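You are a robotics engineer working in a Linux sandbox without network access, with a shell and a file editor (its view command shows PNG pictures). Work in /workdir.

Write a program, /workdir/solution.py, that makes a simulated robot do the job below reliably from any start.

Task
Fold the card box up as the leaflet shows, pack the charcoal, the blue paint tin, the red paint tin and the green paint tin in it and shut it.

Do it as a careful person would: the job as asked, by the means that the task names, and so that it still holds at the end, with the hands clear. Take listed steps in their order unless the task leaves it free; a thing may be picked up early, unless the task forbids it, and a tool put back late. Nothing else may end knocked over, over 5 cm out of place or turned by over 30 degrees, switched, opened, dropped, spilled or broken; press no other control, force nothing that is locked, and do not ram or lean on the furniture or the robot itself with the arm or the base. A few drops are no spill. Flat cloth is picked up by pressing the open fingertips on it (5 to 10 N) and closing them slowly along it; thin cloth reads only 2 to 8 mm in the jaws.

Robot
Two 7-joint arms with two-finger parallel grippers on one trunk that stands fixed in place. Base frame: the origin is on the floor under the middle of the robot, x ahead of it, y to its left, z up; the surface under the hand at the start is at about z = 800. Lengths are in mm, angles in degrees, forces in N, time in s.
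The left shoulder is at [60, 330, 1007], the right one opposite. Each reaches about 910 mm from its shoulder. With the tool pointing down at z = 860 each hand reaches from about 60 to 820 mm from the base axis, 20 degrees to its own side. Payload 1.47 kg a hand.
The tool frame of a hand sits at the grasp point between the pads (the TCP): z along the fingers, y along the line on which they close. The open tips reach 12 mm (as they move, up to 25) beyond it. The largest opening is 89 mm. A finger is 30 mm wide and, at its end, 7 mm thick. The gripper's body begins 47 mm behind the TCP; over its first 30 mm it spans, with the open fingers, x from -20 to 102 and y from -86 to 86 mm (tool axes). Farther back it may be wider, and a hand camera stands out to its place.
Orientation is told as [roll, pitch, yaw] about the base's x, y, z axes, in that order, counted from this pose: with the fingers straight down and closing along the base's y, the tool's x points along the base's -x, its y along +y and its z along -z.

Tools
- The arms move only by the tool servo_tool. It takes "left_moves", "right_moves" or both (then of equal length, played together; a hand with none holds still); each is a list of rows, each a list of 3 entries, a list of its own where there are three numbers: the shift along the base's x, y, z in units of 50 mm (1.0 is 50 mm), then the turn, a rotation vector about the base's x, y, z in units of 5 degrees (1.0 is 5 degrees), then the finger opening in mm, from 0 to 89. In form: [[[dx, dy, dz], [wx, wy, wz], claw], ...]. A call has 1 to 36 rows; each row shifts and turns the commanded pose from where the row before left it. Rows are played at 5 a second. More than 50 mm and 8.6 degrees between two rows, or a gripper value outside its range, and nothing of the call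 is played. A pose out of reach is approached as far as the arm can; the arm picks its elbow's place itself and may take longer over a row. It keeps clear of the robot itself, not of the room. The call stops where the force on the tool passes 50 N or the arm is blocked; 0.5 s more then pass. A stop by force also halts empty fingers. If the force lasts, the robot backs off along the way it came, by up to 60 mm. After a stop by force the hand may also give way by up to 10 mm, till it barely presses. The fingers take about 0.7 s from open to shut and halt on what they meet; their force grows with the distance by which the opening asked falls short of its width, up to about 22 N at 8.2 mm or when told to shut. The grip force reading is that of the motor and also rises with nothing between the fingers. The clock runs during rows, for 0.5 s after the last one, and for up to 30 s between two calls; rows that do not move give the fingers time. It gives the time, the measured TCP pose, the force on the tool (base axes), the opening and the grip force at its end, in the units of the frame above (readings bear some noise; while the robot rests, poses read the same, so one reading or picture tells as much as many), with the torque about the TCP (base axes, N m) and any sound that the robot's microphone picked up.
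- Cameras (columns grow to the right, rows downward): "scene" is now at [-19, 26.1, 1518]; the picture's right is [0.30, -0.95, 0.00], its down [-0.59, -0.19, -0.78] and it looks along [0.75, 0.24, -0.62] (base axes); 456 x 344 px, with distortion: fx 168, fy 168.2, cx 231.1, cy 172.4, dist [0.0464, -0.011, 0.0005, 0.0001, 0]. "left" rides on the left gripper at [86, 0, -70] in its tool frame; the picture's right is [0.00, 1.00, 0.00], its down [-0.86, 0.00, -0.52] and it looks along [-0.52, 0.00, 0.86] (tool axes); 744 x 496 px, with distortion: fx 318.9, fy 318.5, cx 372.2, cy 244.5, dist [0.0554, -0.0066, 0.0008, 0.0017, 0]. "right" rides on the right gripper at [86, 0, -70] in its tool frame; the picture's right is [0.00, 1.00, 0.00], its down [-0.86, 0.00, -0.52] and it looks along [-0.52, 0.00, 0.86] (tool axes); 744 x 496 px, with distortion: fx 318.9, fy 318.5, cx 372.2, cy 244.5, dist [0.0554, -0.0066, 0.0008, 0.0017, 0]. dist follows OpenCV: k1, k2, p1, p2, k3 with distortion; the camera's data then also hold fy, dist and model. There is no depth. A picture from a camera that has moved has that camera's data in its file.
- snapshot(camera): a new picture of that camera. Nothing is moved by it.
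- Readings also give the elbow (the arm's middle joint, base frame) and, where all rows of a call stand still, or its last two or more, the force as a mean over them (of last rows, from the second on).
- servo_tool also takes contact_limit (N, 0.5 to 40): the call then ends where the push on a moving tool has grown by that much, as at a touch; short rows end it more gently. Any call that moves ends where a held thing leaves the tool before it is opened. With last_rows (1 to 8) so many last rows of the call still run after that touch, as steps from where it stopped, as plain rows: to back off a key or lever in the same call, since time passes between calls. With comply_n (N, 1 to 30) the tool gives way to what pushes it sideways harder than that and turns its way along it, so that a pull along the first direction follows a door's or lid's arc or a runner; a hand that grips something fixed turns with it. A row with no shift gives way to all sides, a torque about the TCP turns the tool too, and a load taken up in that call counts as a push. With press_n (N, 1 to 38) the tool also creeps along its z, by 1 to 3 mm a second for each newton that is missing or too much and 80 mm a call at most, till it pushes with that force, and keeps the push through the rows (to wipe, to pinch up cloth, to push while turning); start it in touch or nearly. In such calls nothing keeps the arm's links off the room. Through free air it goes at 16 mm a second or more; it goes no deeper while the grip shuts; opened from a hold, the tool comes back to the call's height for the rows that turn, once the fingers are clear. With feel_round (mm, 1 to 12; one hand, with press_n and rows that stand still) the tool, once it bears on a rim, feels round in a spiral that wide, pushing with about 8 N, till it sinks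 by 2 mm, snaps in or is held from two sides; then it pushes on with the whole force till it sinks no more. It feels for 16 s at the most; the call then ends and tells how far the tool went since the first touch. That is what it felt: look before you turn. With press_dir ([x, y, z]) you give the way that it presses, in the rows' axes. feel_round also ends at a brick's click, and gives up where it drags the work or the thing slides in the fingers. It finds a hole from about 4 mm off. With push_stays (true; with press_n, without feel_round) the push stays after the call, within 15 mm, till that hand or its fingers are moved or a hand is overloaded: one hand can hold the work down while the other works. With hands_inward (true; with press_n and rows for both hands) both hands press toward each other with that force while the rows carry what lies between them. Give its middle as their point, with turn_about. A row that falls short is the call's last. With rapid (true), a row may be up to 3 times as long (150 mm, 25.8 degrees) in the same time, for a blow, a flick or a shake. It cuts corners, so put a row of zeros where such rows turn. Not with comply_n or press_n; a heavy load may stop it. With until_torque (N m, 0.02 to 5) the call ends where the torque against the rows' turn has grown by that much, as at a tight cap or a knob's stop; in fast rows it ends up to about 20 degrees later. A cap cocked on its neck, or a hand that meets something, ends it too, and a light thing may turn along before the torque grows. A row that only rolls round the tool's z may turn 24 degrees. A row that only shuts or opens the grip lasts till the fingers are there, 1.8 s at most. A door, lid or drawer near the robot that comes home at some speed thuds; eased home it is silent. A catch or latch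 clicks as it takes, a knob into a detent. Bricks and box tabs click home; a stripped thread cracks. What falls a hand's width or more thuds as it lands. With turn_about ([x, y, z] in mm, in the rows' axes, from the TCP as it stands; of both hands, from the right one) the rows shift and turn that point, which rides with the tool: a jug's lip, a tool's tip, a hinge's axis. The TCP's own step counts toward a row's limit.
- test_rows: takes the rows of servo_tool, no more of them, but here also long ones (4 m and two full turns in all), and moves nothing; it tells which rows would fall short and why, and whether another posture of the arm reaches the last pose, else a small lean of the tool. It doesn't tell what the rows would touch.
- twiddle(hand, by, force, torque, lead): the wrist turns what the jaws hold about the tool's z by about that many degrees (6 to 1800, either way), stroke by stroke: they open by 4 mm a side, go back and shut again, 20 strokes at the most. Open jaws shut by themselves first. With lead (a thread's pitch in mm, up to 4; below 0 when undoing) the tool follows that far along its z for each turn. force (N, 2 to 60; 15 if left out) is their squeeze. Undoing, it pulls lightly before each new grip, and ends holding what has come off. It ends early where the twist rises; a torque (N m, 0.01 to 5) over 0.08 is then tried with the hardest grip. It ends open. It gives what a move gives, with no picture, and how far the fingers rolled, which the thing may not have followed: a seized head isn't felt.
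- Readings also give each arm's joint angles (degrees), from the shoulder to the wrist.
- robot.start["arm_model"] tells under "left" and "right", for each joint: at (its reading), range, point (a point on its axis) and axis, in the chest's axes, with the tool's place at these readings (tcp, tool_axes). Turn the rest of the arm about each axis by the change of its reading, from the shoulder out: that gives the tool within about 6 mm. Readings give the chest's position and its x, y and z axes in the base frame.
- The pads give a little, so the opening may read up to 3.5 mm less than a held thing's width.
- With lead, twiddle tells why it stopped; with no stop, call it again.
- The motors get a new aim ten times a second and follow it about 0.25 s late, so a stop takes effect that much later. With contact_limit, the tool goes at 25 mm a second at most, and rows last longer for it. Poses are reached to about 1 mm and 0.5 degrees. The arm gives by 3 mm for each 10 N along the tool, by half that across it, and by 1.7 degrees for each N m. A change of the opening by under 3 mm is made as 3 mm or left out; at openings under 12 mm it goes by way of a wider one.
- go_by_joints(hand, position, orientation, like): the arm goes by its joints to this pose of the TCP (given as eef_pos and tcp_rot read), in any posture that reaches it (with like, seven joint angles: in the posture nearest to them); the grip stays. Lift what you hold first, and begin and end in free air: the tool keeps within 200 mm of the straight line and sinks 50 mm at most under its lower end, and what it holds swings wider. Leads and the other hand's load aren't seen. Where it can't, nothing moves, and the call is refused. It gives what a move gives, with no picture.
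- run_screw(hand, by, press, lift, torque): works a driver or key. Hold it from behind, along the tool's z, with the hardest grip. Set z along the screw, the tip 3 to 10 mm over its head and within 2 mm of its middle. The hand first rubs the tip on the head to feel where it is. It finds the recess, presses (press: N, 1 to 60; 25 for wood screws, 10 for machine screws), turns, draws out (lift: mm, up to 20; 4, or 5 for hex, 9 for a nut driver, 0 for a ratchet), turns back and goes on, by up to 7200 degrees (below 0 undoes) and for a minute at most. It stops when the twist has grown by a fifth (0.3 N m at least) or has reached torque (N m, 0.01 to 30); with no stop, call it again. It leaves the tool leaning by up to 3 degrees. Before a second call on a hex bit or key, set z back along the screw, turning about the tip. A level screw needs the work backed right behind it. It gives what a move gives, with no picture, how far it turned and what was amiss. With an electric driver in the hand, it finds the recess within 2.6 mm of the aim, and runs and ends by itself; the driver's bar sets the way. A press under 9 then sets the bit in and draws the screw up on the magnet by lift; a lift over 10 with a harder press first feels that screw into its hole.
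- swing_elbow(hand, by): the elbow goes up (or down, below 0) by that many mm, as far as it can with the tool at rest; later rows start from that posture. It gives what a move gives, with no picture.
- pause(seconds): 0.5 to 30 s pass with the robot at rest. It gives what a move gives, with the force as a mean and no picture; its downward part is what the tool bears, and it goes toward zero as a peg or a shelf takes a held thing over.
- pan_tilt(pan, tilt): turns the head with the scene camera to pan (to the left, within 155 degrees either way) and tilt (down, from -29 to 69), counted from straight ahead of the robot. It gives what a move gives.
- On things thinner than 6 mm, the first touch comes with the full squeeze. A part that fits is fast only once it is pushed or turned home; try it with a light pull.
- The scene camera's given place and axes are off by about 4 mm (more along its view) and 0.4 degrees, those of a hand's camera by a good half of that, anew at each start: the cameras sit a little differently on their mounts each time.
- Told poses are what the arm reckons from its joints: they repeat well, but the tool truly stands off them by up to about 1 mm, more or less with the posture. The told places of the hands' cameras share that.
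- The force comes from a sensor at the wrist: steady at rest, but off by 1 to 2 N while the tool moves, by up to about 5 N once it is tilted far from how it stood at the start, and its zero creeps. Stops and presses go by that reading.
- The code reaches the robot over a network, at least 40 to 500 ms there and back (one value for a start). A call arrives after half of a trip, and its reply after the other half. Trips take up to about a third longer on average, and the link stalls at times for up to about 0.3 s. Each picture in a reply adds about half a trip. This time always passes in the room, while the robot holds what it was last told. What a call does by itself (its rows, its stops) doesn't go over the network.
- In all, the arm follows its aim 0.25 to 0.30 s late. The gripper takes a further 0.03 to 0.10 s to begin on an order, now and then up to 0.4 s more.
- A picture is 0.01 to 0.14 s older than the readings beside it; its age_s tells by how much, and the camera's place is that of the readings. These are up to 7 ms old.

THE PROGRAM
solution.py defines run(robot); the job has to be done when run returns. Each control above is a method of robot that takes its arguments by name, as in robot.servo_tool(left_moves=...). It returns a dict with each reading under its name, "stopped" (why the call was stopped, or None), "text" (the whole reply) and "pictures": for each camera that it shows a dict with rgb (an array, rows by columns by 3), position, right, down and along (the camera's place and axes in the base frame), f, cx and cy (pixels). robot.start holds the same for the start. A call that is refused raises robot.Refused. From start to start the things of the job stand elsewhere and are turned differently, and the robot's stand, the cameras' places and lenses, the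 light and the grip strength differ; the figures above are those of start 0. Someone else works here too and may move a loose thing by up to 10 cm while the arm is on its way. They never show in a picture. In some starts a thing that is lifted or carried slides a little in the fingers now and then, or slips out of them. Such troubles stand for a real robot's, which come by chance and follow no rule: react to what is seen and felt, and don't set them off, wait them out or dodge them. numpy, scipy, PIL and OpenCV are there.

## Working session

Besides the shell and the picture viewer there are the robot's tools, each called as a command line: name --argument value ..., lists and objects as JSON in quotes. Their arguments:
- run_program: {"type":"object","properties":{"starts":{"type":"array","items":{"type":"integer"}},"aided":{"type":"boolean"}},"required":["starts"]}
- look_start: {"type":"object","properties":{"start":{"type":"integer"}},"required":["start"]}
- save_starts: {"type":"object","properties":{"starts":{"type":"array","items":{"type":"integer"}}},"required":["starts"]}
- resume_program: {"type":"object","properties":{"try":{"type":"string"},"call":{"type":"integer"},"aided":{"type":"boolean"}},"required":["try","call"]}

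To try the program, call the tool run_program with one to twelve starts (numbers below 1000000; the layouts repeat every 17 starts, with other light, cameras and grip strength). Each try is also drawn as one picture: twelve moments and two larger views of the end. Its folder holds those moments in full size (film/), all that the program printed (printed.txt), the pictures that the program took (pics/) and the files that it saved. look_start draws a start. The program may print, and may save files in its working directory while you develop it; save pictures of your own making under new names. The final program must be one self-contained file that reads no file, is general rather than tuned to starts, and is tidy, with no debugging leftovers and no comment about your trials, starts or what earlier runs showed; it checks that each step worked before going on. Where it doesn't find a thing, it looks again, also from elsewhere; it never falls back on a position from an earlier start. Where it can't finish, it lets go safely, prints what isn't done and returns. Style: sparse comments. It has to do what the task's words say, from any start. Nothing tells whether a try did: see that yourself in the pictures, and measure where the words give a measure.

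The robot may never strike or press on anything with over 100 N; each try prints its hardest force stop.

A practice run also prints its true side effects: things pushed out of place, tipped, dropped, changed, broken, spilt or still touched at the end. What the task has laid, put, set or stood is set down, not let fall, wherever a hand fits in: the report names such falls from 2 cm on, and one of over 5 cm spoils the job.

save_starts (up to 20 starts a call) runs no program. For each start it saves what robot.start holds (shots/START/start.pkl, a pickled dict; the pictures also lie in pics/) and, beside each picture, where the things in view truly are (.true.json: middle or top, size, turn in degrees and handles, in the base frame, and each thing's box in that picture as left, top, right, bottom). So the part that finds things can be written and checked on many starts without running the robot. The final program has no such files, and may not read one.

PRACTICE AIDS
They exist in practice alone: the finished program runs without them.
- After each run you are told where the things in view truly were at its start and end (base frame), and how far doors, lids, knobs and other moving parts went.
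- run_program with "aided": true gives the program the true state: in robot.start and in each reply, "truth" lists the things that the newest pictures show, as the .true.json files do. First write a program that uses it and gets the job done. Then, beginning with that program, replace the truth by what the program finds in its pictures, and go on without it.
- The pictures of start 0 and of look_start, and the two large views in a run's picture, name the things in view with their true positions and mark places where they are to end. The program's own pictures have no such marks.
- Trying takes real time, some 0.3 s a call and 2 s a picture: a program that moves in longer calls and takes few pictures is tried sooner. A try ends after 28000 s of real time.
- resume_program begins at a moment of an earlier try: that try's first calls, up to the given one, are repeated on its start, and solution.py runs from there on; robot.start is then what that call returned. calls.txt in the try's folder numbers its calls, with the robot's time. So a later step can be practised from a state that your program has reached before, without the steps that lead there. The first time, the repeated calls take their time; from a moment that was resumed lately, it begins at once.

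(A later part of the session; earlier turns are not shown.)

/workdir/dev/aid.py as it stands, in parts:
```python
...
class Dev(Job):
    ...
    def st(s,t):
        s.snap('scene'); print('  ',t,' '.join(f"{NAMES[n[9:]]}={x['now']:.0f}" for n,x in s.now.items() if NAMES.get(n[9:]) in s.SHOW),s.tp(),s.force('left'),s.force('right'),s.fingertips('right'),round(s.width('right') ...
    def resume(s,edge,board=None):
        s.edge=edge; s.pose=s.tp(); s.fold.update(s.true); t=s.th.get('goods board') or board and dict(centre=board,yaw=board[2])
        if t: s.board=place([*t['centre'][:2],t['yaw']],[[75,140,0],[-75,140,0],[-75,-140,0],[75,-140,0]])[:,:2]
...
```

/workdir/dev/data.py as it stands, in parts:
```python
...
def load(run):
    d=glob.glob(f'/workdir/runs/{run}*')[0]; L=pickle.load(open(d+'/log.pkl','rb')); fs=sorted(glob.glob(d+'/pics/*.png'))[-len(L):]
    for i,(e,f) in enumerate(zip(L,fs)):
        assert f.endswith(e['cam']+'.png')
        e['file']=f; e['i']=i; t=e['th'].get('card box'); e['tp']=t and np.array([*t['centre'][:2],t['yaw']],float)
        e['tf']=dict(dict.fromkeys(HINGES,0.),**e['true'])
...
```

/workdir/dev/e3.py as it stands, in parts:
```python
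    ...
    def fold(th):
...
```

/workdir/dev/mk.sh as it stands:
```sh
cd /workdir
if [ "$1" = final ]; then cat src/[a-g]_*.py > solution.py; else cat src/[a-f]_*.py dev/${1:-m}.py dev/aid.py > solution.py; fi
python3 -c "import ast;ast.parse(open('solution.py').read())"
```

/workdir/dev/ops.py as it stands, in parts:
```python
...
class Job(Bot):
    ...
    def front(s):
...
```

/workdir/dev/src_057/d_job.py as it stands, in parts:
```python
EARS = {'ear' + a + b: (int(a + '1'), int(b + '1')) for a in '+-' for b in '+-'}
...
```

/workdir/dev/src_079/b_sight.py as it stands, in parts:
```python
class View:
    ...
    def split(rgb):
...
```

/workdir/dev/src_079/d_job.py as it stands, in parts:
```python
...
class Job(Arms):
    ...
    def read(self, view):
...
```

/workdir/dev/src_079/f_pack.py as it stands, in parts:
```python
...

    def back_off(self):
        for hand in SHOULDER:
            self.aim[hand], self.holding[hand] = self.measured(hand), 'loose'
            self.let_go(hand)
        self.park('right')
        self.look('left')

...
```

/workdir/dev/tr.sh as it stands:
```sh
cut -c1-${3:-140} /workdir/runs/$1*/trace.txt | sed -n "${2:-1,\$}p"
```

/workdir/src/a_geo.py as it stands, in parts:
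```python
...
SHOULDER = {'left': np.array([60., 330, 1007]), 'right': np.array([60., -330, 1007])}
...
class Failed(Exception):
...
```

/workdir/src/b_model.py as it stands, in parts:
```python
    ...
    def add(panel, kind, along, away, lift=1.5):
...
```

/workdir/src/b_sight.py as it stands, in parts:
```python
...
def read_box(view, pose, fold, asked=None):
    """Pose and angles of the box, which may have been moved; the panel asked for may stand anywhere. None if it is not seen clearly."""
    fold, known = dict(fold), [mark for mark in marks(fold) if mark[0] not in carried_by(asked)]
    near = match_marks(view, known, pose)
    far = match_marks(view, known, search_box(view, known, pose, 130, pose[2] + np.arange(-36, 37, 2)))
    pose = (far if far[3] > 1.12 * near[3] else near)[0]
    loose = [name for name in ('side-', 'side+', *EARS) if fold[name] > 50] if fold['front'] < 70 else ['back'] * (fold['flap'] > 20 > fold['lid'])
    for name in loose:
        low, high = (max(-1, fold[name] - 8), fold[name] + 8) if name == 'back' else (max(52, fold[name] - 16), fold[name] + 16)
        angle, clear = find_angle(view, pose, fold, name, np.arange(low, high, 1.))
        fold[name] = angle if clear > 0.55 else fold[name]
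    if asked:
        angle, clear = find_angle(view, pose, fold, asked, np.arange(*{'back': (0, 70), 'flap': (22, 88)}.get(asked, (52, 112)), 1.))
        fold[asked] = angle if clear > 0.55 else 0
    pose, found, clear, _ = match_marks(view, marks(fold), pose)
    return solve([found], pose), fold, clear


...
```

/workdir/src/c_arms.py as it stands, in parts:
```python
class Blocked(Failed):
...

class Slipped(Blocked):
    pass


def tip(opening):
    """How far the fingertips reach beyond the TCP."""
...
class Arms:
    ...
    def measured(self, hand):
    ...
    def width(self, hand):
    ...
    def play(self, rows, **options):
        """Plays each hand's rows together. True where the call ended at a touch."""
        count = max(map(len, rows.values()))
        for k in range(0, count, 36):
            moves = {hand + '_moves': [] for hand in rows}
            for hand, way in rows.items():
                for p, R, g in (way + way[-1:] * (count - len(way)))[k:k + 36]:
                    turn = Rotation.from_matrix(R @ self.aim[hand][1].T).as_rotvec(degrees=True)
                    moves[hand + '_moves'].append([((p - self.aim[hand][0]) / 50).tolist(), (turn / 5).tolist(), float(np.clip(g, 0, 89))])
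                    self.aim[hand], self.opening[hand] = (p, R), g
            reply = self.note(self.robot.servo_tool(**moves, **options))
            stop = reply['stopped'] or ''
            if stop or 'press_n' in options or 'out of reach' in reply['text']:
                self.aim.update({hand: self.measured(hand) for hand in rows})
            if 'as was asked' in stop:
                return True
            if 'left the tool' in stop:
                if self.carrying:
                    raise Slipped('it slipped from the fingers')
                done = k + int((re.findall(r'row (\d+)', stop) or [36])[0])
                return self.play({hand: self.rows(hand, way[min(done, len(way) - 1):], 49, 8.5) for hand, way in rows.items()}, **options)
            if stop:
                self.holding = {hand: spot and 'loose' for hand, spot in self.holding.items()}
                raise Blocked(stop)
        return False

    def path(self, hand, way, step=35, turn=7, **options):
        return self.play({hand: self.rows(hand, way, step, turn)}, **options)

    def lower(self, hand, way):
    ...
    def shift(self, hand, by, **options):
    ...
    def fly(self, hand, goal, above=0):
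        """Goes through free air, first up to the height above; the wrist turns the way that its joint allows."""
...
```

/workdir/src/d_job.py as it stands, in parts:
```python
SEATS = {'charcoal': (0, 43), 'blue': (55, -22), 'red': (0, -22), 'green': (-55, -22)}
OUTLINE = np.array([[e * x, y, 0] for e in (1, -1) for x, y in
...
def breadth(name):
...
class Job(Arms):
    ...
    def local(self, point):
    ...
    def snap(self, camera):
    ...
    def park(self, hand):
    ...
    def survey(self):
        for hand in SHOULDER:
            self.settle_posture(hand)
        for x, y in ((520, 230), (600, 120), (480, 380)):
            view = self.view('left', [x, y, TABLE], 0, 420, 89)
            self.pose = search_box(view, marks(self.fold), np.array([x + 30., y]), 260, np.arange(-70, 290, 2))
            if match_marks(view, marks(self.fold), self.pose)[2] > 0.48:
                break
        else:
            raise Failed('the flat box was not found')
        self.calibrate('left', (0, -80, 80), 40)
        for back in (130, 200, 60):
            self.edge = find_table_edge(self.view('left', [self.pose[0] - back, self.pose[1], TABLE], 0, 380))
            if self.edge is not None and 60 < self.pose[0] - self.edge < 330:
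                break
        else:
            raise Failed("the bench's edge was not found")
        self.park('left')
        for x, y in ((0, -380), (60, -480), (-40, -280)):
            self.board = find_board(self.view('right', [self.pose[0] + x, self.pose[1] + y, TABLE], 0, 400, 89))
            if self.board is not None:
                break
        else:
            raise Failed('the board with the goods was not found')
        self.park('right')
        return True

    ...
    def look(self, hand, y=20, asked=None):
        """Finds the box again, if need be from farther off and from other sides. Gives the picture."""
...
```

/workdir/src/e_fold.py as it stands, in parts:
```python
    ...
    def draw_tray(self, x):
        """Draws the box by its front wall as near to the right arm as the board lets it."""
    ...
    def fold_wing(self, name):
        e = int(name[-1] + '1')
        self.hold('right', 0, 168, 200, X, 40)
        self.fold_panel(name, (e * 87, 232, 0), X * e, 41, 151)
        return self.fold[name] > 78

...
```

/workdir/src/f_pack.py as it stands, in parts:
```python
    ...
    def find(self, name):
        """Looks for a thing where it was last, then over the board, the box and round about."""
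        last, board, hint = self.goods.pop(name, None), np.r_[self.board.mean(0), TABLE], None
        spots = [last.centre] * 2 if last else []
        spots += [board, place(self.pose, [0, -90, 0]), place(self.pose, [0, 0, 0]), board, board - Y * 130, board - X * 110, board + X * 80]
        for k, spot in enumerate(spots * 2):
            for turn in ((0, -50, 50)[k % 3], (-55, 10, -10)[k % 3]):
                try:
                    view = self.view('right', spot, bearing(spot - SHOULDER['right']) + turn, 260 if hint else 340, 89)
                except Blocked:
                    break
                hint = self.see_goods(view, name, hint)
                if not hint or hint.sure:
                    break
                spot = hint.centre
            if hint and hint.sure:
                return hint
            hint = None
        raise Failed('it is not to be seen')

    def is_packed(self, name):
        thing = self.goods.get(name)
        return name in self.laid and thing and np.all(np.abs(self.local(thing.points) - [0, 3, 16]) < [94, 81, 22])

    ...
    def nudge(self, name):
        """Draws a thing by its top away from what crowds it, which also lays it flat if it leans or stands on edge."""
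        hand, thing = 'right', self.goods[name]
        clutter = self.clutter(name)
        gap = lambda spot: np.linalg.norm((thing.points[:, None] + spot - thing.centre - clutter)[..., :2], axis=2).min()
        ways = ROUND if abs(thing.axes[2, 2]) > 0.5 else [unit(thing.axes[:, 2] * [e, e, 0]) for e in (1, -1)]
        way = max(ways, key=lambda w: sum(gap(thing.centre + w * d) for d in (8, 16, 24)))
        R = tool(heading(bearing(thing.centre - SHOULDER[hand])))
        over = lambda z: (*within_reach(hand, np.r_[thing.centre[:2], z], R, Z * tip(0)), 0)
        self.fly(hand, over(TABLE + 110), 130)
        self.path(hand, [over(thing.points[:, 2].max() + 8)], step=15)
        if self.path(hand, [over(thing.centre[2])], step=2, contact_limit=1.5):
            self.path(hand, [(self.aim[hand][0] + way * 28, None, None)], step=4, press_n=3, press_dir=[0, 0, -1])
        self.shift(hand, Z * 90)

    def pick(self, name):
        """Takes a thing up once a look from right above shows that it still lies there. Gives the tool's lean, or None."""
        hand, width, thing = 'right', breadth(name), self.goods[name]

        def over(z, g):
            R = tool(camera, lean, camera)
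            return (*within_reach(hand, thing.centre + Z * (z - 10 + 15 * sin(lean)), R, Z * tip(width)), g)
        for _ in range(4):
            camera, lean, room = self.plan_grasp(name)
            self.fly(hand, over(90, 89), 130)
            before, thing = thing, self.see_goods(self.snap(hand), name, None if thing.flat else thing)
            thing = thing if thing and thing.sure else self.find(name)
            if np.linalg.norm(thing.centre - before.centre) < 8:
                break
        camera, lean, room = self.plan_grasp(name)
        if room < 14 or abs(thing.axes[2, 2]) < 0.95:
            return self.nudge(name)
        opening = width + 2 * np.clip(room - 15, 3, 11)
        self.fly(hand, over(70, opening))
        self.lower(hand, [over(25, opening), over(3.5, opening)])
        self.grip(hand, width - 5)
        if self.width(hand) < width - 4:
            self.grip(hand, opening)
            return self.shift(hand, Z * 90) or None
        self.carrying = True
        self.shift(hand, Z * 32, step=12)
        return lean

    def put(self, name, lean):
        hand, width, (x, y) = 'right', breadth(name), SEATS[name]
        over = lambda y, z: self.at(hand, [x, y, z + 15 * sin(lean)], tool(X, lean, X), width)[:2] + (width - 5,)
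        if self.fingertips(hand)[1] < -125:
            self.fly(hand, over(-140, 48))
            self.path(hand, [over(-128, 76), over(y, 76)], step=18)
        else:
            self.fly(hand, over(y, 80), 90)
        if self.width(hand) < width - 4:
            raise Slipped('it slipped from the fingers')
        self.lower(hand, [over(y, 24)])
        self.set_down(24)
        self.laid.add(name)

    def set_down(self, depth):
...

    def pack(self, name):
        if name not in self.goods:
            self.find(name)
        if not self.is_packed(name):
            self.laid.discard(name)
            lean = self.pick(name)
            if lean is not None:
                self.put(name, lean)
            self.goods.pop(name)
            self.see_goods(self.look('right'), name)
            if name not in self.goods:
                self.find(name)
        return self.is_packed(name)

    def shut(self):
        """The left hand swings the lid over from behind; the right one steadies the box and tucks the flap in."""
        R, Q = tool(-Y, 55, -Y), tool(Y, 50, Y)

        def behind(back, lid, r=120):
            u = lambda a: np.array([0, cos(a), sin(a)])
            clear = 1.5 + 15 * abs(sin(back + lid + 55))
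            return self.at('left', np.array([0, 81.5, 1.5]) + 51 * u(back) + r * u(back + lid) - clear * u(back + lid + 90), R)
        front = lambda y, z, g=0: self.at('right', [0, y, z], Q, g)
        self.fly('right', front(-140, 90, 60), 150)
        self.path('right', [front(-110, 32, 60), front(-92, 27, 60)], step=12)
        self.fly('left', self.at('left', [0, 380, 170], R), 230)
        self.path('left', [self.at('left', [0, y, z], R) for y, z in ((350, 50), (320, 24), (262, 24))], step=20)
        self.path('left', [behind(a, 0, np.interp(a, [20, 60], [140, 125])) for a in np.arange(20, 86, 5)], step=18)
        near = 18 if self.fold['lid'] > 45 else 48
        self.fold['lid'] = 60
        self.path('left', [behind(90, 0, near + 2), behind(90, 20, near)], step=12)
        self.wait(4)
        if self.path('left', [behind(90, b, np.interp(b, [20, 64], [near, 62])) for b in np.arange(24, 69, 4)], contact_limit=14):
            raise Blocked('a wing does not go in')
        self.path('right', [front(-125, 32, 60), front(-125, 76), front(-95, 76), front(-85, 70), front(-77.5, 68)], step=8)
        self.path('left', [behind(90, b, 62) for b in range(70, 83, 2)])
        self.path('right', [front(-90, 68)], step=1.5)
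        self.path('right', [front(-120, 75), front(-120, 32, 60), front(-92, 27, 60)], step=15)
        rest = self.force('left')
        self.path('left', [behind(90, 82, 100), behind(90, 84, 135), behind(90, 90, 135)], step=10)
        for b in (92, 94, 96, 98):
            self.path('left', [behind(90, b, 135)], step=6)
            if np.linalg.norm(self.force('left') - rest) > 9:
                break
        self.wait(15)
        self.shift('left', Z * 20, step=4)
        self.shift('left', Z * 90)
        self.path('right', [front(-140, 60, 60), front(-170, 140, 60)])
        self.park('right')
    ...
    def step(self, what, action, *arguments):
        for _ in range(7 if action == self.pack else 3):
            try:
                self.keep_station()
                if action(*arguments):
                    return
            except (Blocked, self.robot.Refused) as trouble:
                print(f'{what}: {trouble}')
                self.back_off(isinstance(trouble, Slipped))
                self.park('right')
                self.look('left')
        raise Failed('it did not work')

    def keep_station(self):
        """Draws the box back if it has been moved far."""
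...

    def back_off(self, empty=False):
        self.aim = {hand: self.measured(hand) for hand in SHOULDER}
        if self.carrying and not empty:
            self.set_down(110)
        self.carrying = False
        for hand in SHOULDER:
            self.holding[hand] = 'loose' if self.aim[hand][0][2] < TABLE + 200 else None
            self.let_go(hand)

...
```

```bash
cd /workdir; sh dev/tr.sh 080_start9 '1,$' 150
```

```text
 10   22s calibrate left [588. 171.  10.] err [-0.6  0.9  0. ] 
 16   33s survey  [588. 171.  10.] err [-0.6  0.9  0. ] 
 30   62s slide  [590. 168.  -1.] err [-0.9  1.3 -0.2] 
 37   75s calibrate right [590. 168.  -1.] err [ 0.3  1.  -0.3] 
 55  115s crack left -> -3.2 [595. 170.  -1.] err [-3.2  1.3 -0.1] side-=27
      asked side- 93.0 true 92.6
 65  139s fold_side side- [596. 170.  -2.] err [-1.3  1.2  0.3] side-=93 ear--=-35 ear-+=-35
 75  157s slide  [536. 164.  -5.] err [-0.6  1.3  0.2] 
 89  183s slide  [530. 169.   1.] err [-0.9  1.2  0.1] 
107  219s crack left -> -1.5 [531. 171.   1.] err [0.1 0.5 0.1] side+=28
      asked side+ 75.0 true 75.5
117  243s fold_side side+ [531. 171.   2.] err [-0.6  1.  -0.6] ear++=-13 side+=76 ear+-=-13
      asked ear-+ 89.0 true 88.4
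126  271s fold_ear ear-+ [532. 171.   2.] err [-1.4  1.  -0.6] side-=90 ear-+=88
   STOPPED: stopped in row 20 (left hand): the held thing left the tool; the commanded pose is now the measured 
      asked ear++ 89.0 true 88.0
135  300s fold_ear ear++ [532. 171.   2.] err [-1.3  0.9 -0.6] ear++=88 side+=87
      asked ear+- 86.0 true 87.1
152  348s fold_ear ear+- [527. 169.   2.] err [-0.8  1.4  0.2] ear+-=87
      asked ear-- 87.0 true 87.2
169  394s fold_ear ear-- [526. 166.   2.] err [ 0.1  0.6 -0.3] ear--=87
179  415s crack right -> -2.3 [526. 168.   2.] err [ 0.1 -1.4 -0.3] top=18 inner=7
191  447s raise_front  [526. 168.   2.] err [ 0.3 -0.  -0.2] front=35 top=32 inner=4
   STOPPED: stopped in row 4 (right hand): the held thing left the tool; the commanded pose is now the measured 
   STOPPED: stopped in row 6 (right hand): the held thing left the tool; the commanded pose is now the measured 
   !! 201 heard: click, click
213  488s roll_front  [526. 167.   2.] err [ 0.2  0.8 -0.4] ear--=90 front=89 top=88 inner=91 side+=90 ear+-=90
226  511s draw_tray  [575.  49.   0.] err [-0.2  0.7  0.3] 
245  548s crack left -> -0.8 [577.  51.   0.] err [-1.4  1.   0.3] flap=31
264  594s raise_back  [576.  48.   1.] err [-1.2  0.5 -0.5] back=2 flap=51
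283  632s crack left -> -1.4 [573.  46.   0.] err [-1.6  1.8  0.5] wing-=24
      asked wing- 85.0 true 86.9
292  654s fold_wing wing- [573.  46.   0.] err [-0.8  1.8  0.1] wing-=87
301  676s crack left -> 0.7 [573.  46.   0.] err [-0.8  1.8  0.1] wing+=28
      asked wing+ 85.0 true 85.8
310  698s fold_wing wing+ [573.  46.   0.] err [-1.   1.7  0.1] wing+=86
      asked flap 72.0 true 70.6
318  718s fold_flap  [573.  46.   0.] err [-1.6  1.4 -0.3] flap=71
331  737s draw_tray  [529.  51.   0.] err [-0.   0.  -0.2] back=4
      asked back 38.0 true 38.7
346  783s raise_lid  [529.  51.   0.] err [-0.8  0.2 -0.3] back=39
      see charcoal (array([ 125.2, -212.7,   19. ]), True, True, 0.4) [-0.6 -1.1  0. ] 0
      see charcoal (array([ 125.2, -212.3,   19. ]), True, True, 0.3) [-0.6 -0.6  0. ] 0
      held 35.3 15.7 0
      see charcoal (array([-0.1, 44.2, 13. ]), True, True, 0.7) [-0.3  0.7  0. ] 0
362  810s pack charcoal [529.  51.   0.] err [-0.5  0.5 -0.3] 
      see blue (array([  85.6, -411.9,   19.5]), True, True, 0.3) [-0.3 -0.9  0.5] 0
      held 48.1 16.5 0
      see blue (array([ 55.8, -21.2,  13.5]), True, True, 0.4) [-0.1  0.1  0.5] 0
376  836s pack blue [529.  51.   0.] err [-0.8  0.6 -0.3] 
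      see red (array([  43.3, -328.8,   19.5]), True, True, 0.3) [-0.4 -0.5  0.5] 0
      held 48.1 16.3 0
      see red (array([  0.2, -22.1,  13.5]), True, True, 0.6) [-0.7 -0.5  0.5] 0
390  860s pack red [529.  51.   0.] err [-0.7  0.7 -0.5] 
      see green (array([ 131.6, -295.5,   19.5]), True, True, 0.3) [0.4 0.1 0.5] 0
      held 48.1 16.4 0
      see green (array([-56.1, -21.1,  13.5]), True, True, 0.6) [-0.9 -0.5  0.5] 0
404  885s pack green [529.  51.   0.] err [-0.6  0.3 -0.3] 
shut the lid: a wing does not go in
shut the lid: a wing does not go in
shut the lid: a wing does not go in
Traceback (most recent call last):
  File "solution.py", line 1314, in run
    try: main(s)
         ~~~~^^^
  File "solution.py", line 1259, in main
    for st in s.steps(): s.step(*st)
                         ~~~~~~^^^^^
  File "solution.py", line 1210, in step
    raise Failed('it did not work')
<run_path>.Failed: it did not work
447 1004s end [539.  35.  -2.] err [-1.3  0.5  0.1] back=42 lid=17
```

```bash
cd /workdir; sh dev/tr.sh 080_start14 '44,$' 220; tail -5 runs/080_start14/calls.txt | cut -c1-250; tail -15 runs/080_start14/printed.txt | cut -c1-300
```

```text
      see charcoal None None 0
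      see charcoal (array([221.3, -93.4,  19. ]), True, True, 0.4) [ 0.4 -2.1  0. ] 0
      see charcoal (array([221. , -93.4,  19. ]), True, True, 0.3) [ 0. -2.  0.] 0
      held 35.1 15.6 18
      see charcoal (array([-1.2, 43.5, 13. ]), True, True, 0.7) [ 0.1 -0.9  0. ] 0
367  965s pack charcoal [483. 102.  -1.] err [ 0.2 -1.4 -0.4] 
      see blue (array([ 106. , -259.2,   19.5]), True, True, 0.3) [-0.4 -1.2  0.5] 0
      held 48.5 16.7 0
      see blue (array([ 55.1, -23.2,  13.5]), True, True, 0.4) [-0.1 -2.1  0.5] 0
381  994s pack blue [483. 102.  -1.] err [ 0.4 -1.4 -0.5] 
      see red (array([  99.8, -166.3,   19.5]), True, True, 0.3) [ 0.9 -1.2  0.5] 0
pack the red paint tin: something is in the way
      see red (array([  98.9, -224.1,   19.5]), True, True, 0.5) [-0.5 -2.   0.5] 0
      see red (array([  99.3, -223.9,   19.5]), True, True, 0.3) [-0.1 -1.8  0.5] 0
      held 48.1 16.5 0
   !! 400 right hand out of reach, approached as far as the arm can: row 5 (row 5: the arm would meet the other arm; short by 13.0 mm and 0.0 degrees)
   !! 401 right hand out of reach, approached as far as the arm can: row 1 (row 1: the arm would meet the other arm; short by 9.0 mm and 0.0 degrees)
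   STOPPED: stopped in row 4 (left hand): the force on the tool passed its limit at 50 N (the readings are from 
pack the red paint tin: stopped in row 4 (left hand): the force on the tool passed its limit at 50 N (the readings are from after the stop); the commanded pose is now the measured one
   STOPPED: stopped in row 6 (right hand): the force on the tool passed its limit at 69 N (the readings are from
Traceback (most recent call last):
  File "solution.py", line 1203, in step
    if action(*arguments):
       ~~~~~~^^^^^^^^^^^^
  File "solution.py", line 1308, in g
    r=f(s,*a,**k); s.say(name+' '+' '.join(str(x) for x in a[:2] if isinstance(x,(str,int)))+(f' -> {r:.1f}' if isinstance(r,float) else ' FALSE' if r is not None and not r else '')); return r
  File "solution.py", line 1147, in pack
    self.put(name, lean)
    ~~~~~~~~^^^^^^^^^^^^
  File "solution.py", line 1299, in put
    print('      held',s.width('right'),s.state['right_gripper_force'],lean); return super().put(name,lean)
                                                                                     ~~~~~~~~~~~^^^^^^^^^^^
  File "solution.py", line 1131, in put
    self.set_down(24)
    ~~~~~~~~~~~~~^^^^
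  File "solution.py", line 1138, in set_down
    self.shift('right', Z * 100, step=25)
    ~~~~~~~~~~^^^^^^^^^^^^^^^^^^^^^^^^^^^
  File "solution.py", line 522, in shift
    return self.path(hand, [(self.aim[hand][0] + by, None, None)], **options)
           ~~~~~~~~~^^^^^^^^^^^^^^^^^^^^^^^^^^^^^^^^^^^^^^^^^^^^^^^^^^^^^^^^^
  File "solution.py", line 515, in path
    return self.play({hand: self.rows(hand, way, step, turn)}, **options)
           ~~~~~~~~~^^^^^^^^^^^^^^^^^^^^^^^^^^^^^^^^^^^^^^^^^^^^^^^^^^^^^
  File "solution.py", line 511, in play
    raise Blocked(stop)
<run_path>.Blocked: stopped in row 4 (left hand): the force on the tool passed its limit at 50 N (the readings are from after the stop); the commanded pose is now the measured one

During handling of the above exception, another exception occurred:

Traceback (most recent call last):
  File "solution.py", line 1314, in run
    try: main(s)
         ~~~~^^^
  File "solution.py", line 1259, in main
    for st in s.steps(): s.step(*st)
                         ~~~~~~^^^^^
  File "solution.py", line 1207, in step
    self.back_off(isinstance(trouble, Slipped))
    ~~~~~~~~~~~~~^^^^^^^^^^^^^^^^^^^^^^^^^^^^^^
  File "solution.py", line 1227, in back_off
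    self.let_go(hand)
    ~~~~~~~~~~~^^^^^^
  File "solution.py", line 753, in let_go
    self.path(hand, [(self.aim[hand][0] + Z * 45, None, None), (p, Q, None)], step=25)
    ~~~~~~~~~^^^^^^^^^^^^^^^^^^^^^^^^^^^^^^^^^^^^^^^^^^^^^^^^^^^^^^^^^^^^^^^^^^^^^^^^^
  File "solution.py", line 515, in path
    return self.play({hand: self.rows(hand, way, step, turn)}, **options)
           ~~~~~~~~~^^^^^^^^^^^^^^^^^^^^^^^^^^^^^^^^^^^^^^^^^^^^^^^^^^^^^
  File "solution.py", line 511, in play
    raise Blocked(stop)
<run_path>.Blocked: stopped in row 6 (right hand): the force on the tool passed its limit at 69 N (the readings are from after the stop) (hand on the other arm); the commanded pose is now the measured one
406 1047s end [483. 102.  -1.] err [ 0.7 -0.2 -0.1] 
402 1039.8 s servo_tool
403 1041.4 s servo_tool
404 1043.2 s servo_tool
405 1044.8 s servo_tool
406 1047.3 s servo_tool
   !! 400 right hand out of reach, approached as far as the arm can: row 5 (row 5: the arm would meet the othe   !! 401 right hand out of reach, approached as far as the arm can: row 1 (row 1: the arm would meet the othe   STOPPED: stopped in row 4 (left hand): the force on the tool passed its limit
```

```bash
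cd /workdir; grep -l "meet" runs/*/trace.txt runs/*/printed.txt | tr '\n' ' '; grep -h "meet" runs/*/trace.txt runs/*/printed.txt | cut -c1-170 | sort | uniq | head
python3 - <<'E'
import re
def sub(f,a,b):
    s=open(f).read(); assert s.count(a)==1,(f,a,s.count(a)); open(f,'w').write(s.replace(a,b))
sub('src/e_fold.py',"X * e, 41, 151)\n        return self.fold[name] > 78","X * e, 41, 164)\n        return self.fold[name] > 85")
sub('src/b_sight.py',"fold[asked] = angle if clear > 0.55 else 0","fold[asked] = angle if clear > (0.33 if asked == 'back' else 0.55) else 0")
sub('src/c_arms.py',"""            if 'as was asked' in stop:
                return True
""","""            if 'meet the other arm' in reply['text']:
                raise Blocked('the other arm is in the way')
            if 'as was asked' in stop:
                return True
""")
sub('src/f_pack.py',"260 if hint else 340, 89)","260 if hint or (last and k == 0) else 400, 89)")
sub('src/f_pack.py',"""        thing = self.goods.get(name)
        return name in self.laid and thing and np.all(np.abs(self.local(thing.points) - [0, 3, 16]) < [94, 81, 22])""",
"""        \"\"\"Lying in the box, out of the way of the wings and the flap.\"\"\"
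        thing = self.goods.get(name)
        return name in self.laid and thing and np.all(np.abs(self.local(thing.points) - [0, 9, 16]) < [84, 73, 22])""")
sub('src/d_job.py',"'blue': (55, -22), 'red': (0, -22), 'green': (-55, -22)","'blue': (54, -22), 'red': (0, -22), 'green': (-54, -22)")
sub('src/f_pack.py',"""            return self.shift(hand, Z * 90) or None
""","""            self.shift(hand, Z * 90)
            raise Blocked('the fingers closed on nothing')
""")
sub('src/f_pack.py',"""        hand, width, (x, y) = 'right', breadth(name), SEATS[name]
""","""        \"\"\"Carries low; if the seat is not free, the thing goes back to where it came from.\"\"\"
        hand, width, (x, y), (source, axes) = 'right', breadth(name), SEATS[name], self.aim['right']
""")
sub('src/f_pack.py',"""        self.lower(hand, [over(y, 24)])
        self.set_down(24)
        self.laid.add(name)
""","""        if self.path(hand, [over(y, 24)], step=10, contact_limit=12):
            self.path(hand, [over(y, 80)], step=18)
            self.fly(hand, (source + Z * 40, axes, None))
            return self.set_down(80)
        self.set_down(24)
        self.laid.add(name)
""")
sub('src/f_pack.py',"""    def pack(self, name):
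        if name""","""    def pack(self, name):
        self.park('left')
        if name""")
sub('src/f_pack.py',"""        for _ in range(7 if action == self.pack else 3):
            try:
                self.keep_station()
                if action(*arguments):
                    return
            except (Blocked, self.robot.Refused) as trouble:
                print(f'{what}: {trouble}')
                self.back_off(isinstance(trouble, Slipped))
                self.park('right')
                self.look('left')
        raise Failed('it did not work')
""","""        upset = False
        for _ in range(8 if action == self.pack else 4):
            try:
                if upset:
                    self.recover()
                upset = False
                self.keep_station()
                if action(*arguments):
                    return
            except (Blocked, self.robot.Refused) as trouble:
                print(f'{what}: {trouble}')
                upset = True
        raise Failed('it did not work')

    def recover(self):
        self.back_off()
        if self.board is not None:
            self.park('right')
            self.look('left')
            self.park('left')
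""")
sub('src/f_pack.py',"""    def back_off(self, empty=False):
        self.aim = {hand: self.measured(hand) for hand in SHOULDER}
        if self.carrying and not empty:
            self.set_down(110)
""","""    def back_off(self):
        self.aim = {hand: self.measured(hand) for hand in SHOULDER}
        if self.carrying:
            self.set_down(110)
""")
sub('src/f_pack.py',"""        if self.width(hand) < width - 4:
            raise Slipped('it slipped from the fingers')
""","""        if self.width(hand) < width - 4:
            self.lose_load()
""")
sub('src/c_arms.py',"""                if self.carrying:
                    raise Slipped('it slipped from the fingers')
""","""                if self.carrying:
                    self.lose_load()
""")
sub('src/c_arms.py',"""class Slipped(Blocked):
    pass


""","")
sub('src/c_arms.py',"""    def path(self, hand, way""","""    def lose_load(self):
        self.carrying = False
        raise Blocked('it slipped from the fingers')

    def path(self, hand, way""")
sub('src/f_pack.py',"""        self.fly('right', front(-140, 90, 60), 150)
""","""        self.park('left')
        self.fly('right', front(-140, 90, 60), 150)
""")
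sub('src/f_pack.py',"""        self.path('left', [behind(90, 82, 100), behind(90, 84, 135), behind(90, 90, 135)], step=10)
""","""        if self.path('left', [behind(90, 82, 100), behind(90, 84, 135), behind(90, 90, 135)], step=10, contact_limit=22):
            raise Blocked('the flap does not go in')
""")
E
cat > dev/t1.py <<'E'
TRACE='fold_wing fold_flap draw_tray raise_lid shut'.split()
def main(s):
    s.snap('scene'); s.resume(420); s.SHOW=('flap','lid','back','wing+','wing-')
    s.fold.update({k:90 for k in ['side+','side-','front',*EARS]},top=85,inner=94)
    s.step('w',s.fold_wing,'wing-'); s.step('w',s.fold_wing,'wing+'); s.step('f',s.fold_flap)
    s.step('d',lambda:s.draw_tray(530)); s.step('r',s.raise_lid)
    old=s.path
    def path(hand,way,*a,**k):
        r=old(hand,way,*a,**k)
        if hand=='left' and s.fold['lid']>45: s.st('')
        return r
    s.path=path
    s.step('s',s.shut)
E
sh dev/mk.sh t1; grep -n -i "board" runs/080_start9/printed.txt | head -3; python3 - <<'E'
import pickle
L=pickle.load(open('/workdir/runs/080_start9/log.pkl','rb')); print(L[-1]['th']['goods board'])
E
```

```text
runs/080_start14/trace.txt runs/053_start16/printed.txt runs/080_start14/printed.txt    !! 280 left hand out of reach, approached as far as the arm can: row 18 (row 18: the arm would meet the other arm; short by 5.0 mm and 2.0 degrees)
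   !! 282 left hand out of reach, approached as far as the arm can: row 1 (row 1: the arm would meet the other arm; short by 23.0 mm and 6.0 degrees)
   !! 400 right hand out of reach, approached as far as the arm can: row 5 (row 5: the arm would meet the othe   !! 401 right hand out of reach, approached as far as the 
   !! 400 right hand out of reach, approached as far as the arm can: row 5 (row 5: the arm would meet the other arm; short by 13.0 mm and 0.0 degrees)
   !! 401 right hand out of reach, approached as far as the arm can: row 1 (row 1: the arm would meet the other arm; short by 9.0 mm and 0.0 degrees)
{'name': 'goods board', 'centre': [616.0, -254.0, 804.0], 'size': [150.0, 280.0, 9.0], 'yaw': 159.0, 'tilt': 0, 'foot_top_z': [800.0, 809.0]}
```

```bash
cd /workdir; sed -i 's/s.resume(420)/s.resume(420,(616,-254,159))/' dev/t1.py; sh dev/mk.sh t1
```

```text
(no output)
```

resume_program --try "080_start9" --call 264 --aided true

```text
start 9: the program ran to its end; ended at 884 s after 133 calls; force stops 0; side effects: none; picture: runs/082_start9/film.png
truly, at the start (base frame, mm): card box middle [588.0, 171.0, 801.0], turned 10.0 degrees; charcoal middle [653.0, -161.0, 819.0], turned 162.0 degrees; card box inside top [588.0, 173.0, 803.0], turned 10.0 degrees; blue paint tin middle [612.0, -360.0, 819.0], turned 149.0 degrees; red paint tin middle [570.0, -277.0, 819.0], turned 164.0 degrees; green paint tin middle [657.0, -245.0, 819.0], turned 179.0 degrees; card box left side middle [473.0, 150.0, 801.0], turned to 0.0 degrees (shut 90.0, open 0.0); card box left front ear middle [492.0, 44.0, 801.0], turned to -0.0 degrees (shut 90.0, open 0.0); card box left back ear middle [454.0, 255.0, 801.0], turned to 0.0 degrees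 (shut 90.0, open 0.0); goods board middle [616.0, -254.0, 804.0], turned 159.0 degrees; card box front wall middle [607.0, 65.0, 801.0], turned to -0.0 degrees (shut 90.0, open 0.0); card box wall top middle [613.0, 37.0, 801.0], turned to -0.0 degrees (shut 90.0, open 0.0); card box back wall middle [570.0, 276.0, 801.0], turned to -0.0 degrees (shut 90.0, open 0.0); card box left lid wing middle [446.0, 361.0, 801.0], turned to 0.0 degrees (shut 90.0, open 0.0); card box inner wall middle [618.0, 9.0, 801.0], turned to -0.0 degrees (shut 90.0, open 0.0)
truly, at the end (base frame, mm): card box middle [530.0, 54.0, 802.0], turned 0.0 degrees; charcoal middle [653.0, -161.0, 819.0], turned 162.0 degrees; blue paint tin middle [612.0, -360.0, 819.0], turned 149.0 degrees; red paint tin middle [570.0, -277.0, 819.0], turned 164.0 degrees; green paint tin middle [657.0, -245.0, 819.0], turned 179.0 degrees; card box lid middle [530.0, 61.0, 852.0], turned to 92.9 degrees (shut 90.0, open 0.0); card box wall top middle [530.0, -25.0, 853.0], turned to 87.6 degrees (shut 90.0, open 0.0); card box right lid wing middle [615.0, 58.0, 832.0], turned to 94.8 degrees (shut 90.0, open 0.0); card box lid flap middle [530.0, -16.0, 830.0], turned to 86.8 degrees (shut 90.0, open 0.0); card box inner wall middle [530.0, -21.0, 828.0], turned to 91.6 degrees (shut 90.0, open 0.0); card box right side middle [622.0, 54.0, 827.0], turned to 89.9 degrees (shut 90.0, open 0.0); card box front wall middle [530.0, -28.0, 827.0], turned to 89.4 degrees (shut 90.0, open 0.0); card box back wall middle [530.0, 137.0, 827.0], turned to 87.6 degrees (shut 90.0, open 0.0); card box right front ear middle [592.0, -24.0, 827.0], turned to 89.6 degrees (shut 90.0, open 0.0); card box right back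 ear middle [593.0, 133.0, 827.0], turned to 89.5 degrees (shut 90.0, open 0.0); card box left side middle [438.0, 54.0, 827.0], turned to 90.0 degrees (shut 90.0, open 0.0)
truly, parts that move: card box left side turns from 90 (shut) to 0 (open) degrees: 0 at the start, 0 to 156.8 on the way, 90 at the end; card box left front ear turns from 90 (shut) to 0 (open) degrees: -0 at the start, -65.4 to 147.5 on the way, 89.6 at the end; card box left back ear turns from 90 (shut) to 0 (open) degrees: 0 at the start, -65.3 to 149.2 on the way, 89.7 at the end; card box front wall turns from 90 (shut) to 0 (open) degrees: -0 at the start, -0.1 to 90.5 on the way, 89.4 at the end; card box wall top turns from 90 (shut) to 0 (open) degrees: -0 at the start, -0 to 97.4 on the way, 87.6 at the end; card box back wall turns from 90 (shut) to 0 (open) degrees: -0 at the start, -0 to 90.5 on the way, 87.6 at the end; card box left lid wing turns from 90 (shut) to 0 (open) degrees: 0 at the start, 0 to 160.9 on the way, 89.4 at the end; card box inner wall turns from 90 (shut) to 0 (open) degrees: -0 at the start, -3.5 to 109.3 on the way, 91.6 at the end
133  884s shut  [530.  54.   0.] err [-1.4 -2.6  0.1] back=88 ear++=90 lid=93 flap=87
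```

```bash
cd /workdir; sh dev/tr.sh 082 '1,$' 170
```

```text
      asked wing- 95.0 true 95.7
 31  657s fold_wing wing- [576.  47.   0.] err [-1.7 -2.8  0.3] back=3 ear++=88 ear-+=88 side+=90 side-=90 inner=91 front=89 top=88 ear+-=90 ear--=90 wing-=96 flap=51
      asked wing+ 99.0 true 94.9
 51  702s fold_wing wing+ [576.  47.   0.] err [-1.6 -2.4 -0.1] wing+=95
      asked flap 62.0 true 64.2
 71  739s fold_flap  [576.  48.   0.] err [ 0.5 -4.   0.3] flap=64
 84  760s draw_tray 530 [528.  51.   0.] err [ 1.3 -0.3 -0.1] 
      asked back 57.0 true 38.6
 99  806s raise_lid  [530.  51.   0.] err [ 0.5  0.6 -0.1] back=39 wing-=89
    lid=20 back=90 wing+=95 wing-=89 flap=64 [530.  53.   0.] [-1.1  3.8 -0.5] [ 0.2 -1.8 -0.7] [  0.9 -93.3  27.1] 60.1
    lid=67 flap=64 back=90 wing+=95 wing-=89 [530.  52.   0.] [-0.6  3.3  0.4] [ 0.  -1.8  0.4] [  1.  -93.   27.3] 60.1
    flap=100 lid=76 back=90 wing+=95 wing-=89 [530.  52.   0.] [-3.6  5.7  7.1] [ 0.3 -3.6 -0.4] [  1.1 -79.7  67.2] 0.0
    flap=89 lid=91 wing+=95 wing-=89 back=90 [530.  54.   0.] [-1.1  1.1 -0.5] [ 0.1  0.  -0.4] [  0.5 -92.3  27.1] 60.1
    flap=87 lid=93 wing+=95 wing-=89 back=89 [530.  54.   0.] [-1.2  1.  -0.7] [ 0.3  0.2 -0.5] [  0.6 -92.3  27. ] 60.1
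    flap=88 lid=92 wing+=95 wing-=89 back=90 [530.  54.   0.] [-3.9  2.5  5.4] [ 0.1  0.1 -0.6] [  0.4 -92.4  27.1] 60.1
    flap=88 lid=92 wing+=95 wing-=89 back=90 [530.  54.   0.] [-6.   3.9 12.1] [ 0.1 -0.4 -0.5] [  0.4 -92.5  27.2] 60.1
    flap=87 lid=93 wing+=95 wing-=89 back=88 [530.  54.   0.] [-1.1  1.1 -1.4] [ 0.1  0.  -0.5] [  0.5 -92.3  27. ] 60.1
    flap=87 lid=93 wing+=95 wing-=89 back=88 [530.  54.   0.] [-1.1  1.4 -1.5] [ 0.2  0.1 -0.5] [  0.8 -92.3  26.8] 60.1
    lid=93 wing+=95 flap=87 back=88 wing-=89 [530.  54.   0.] [-0.8  0.1 -0.4] [-0.1 -0.5  0.2] [-148.4 -420.5  240.6] 60.1
133  884s shut  [530.  54.   0.] err [-1.4 -2.6  0.1] back=88 ear++=90 lid=93 flap=87
```

```bash
cd /workdir; sh dev/mk.sh m
```

```text
(no output)
```

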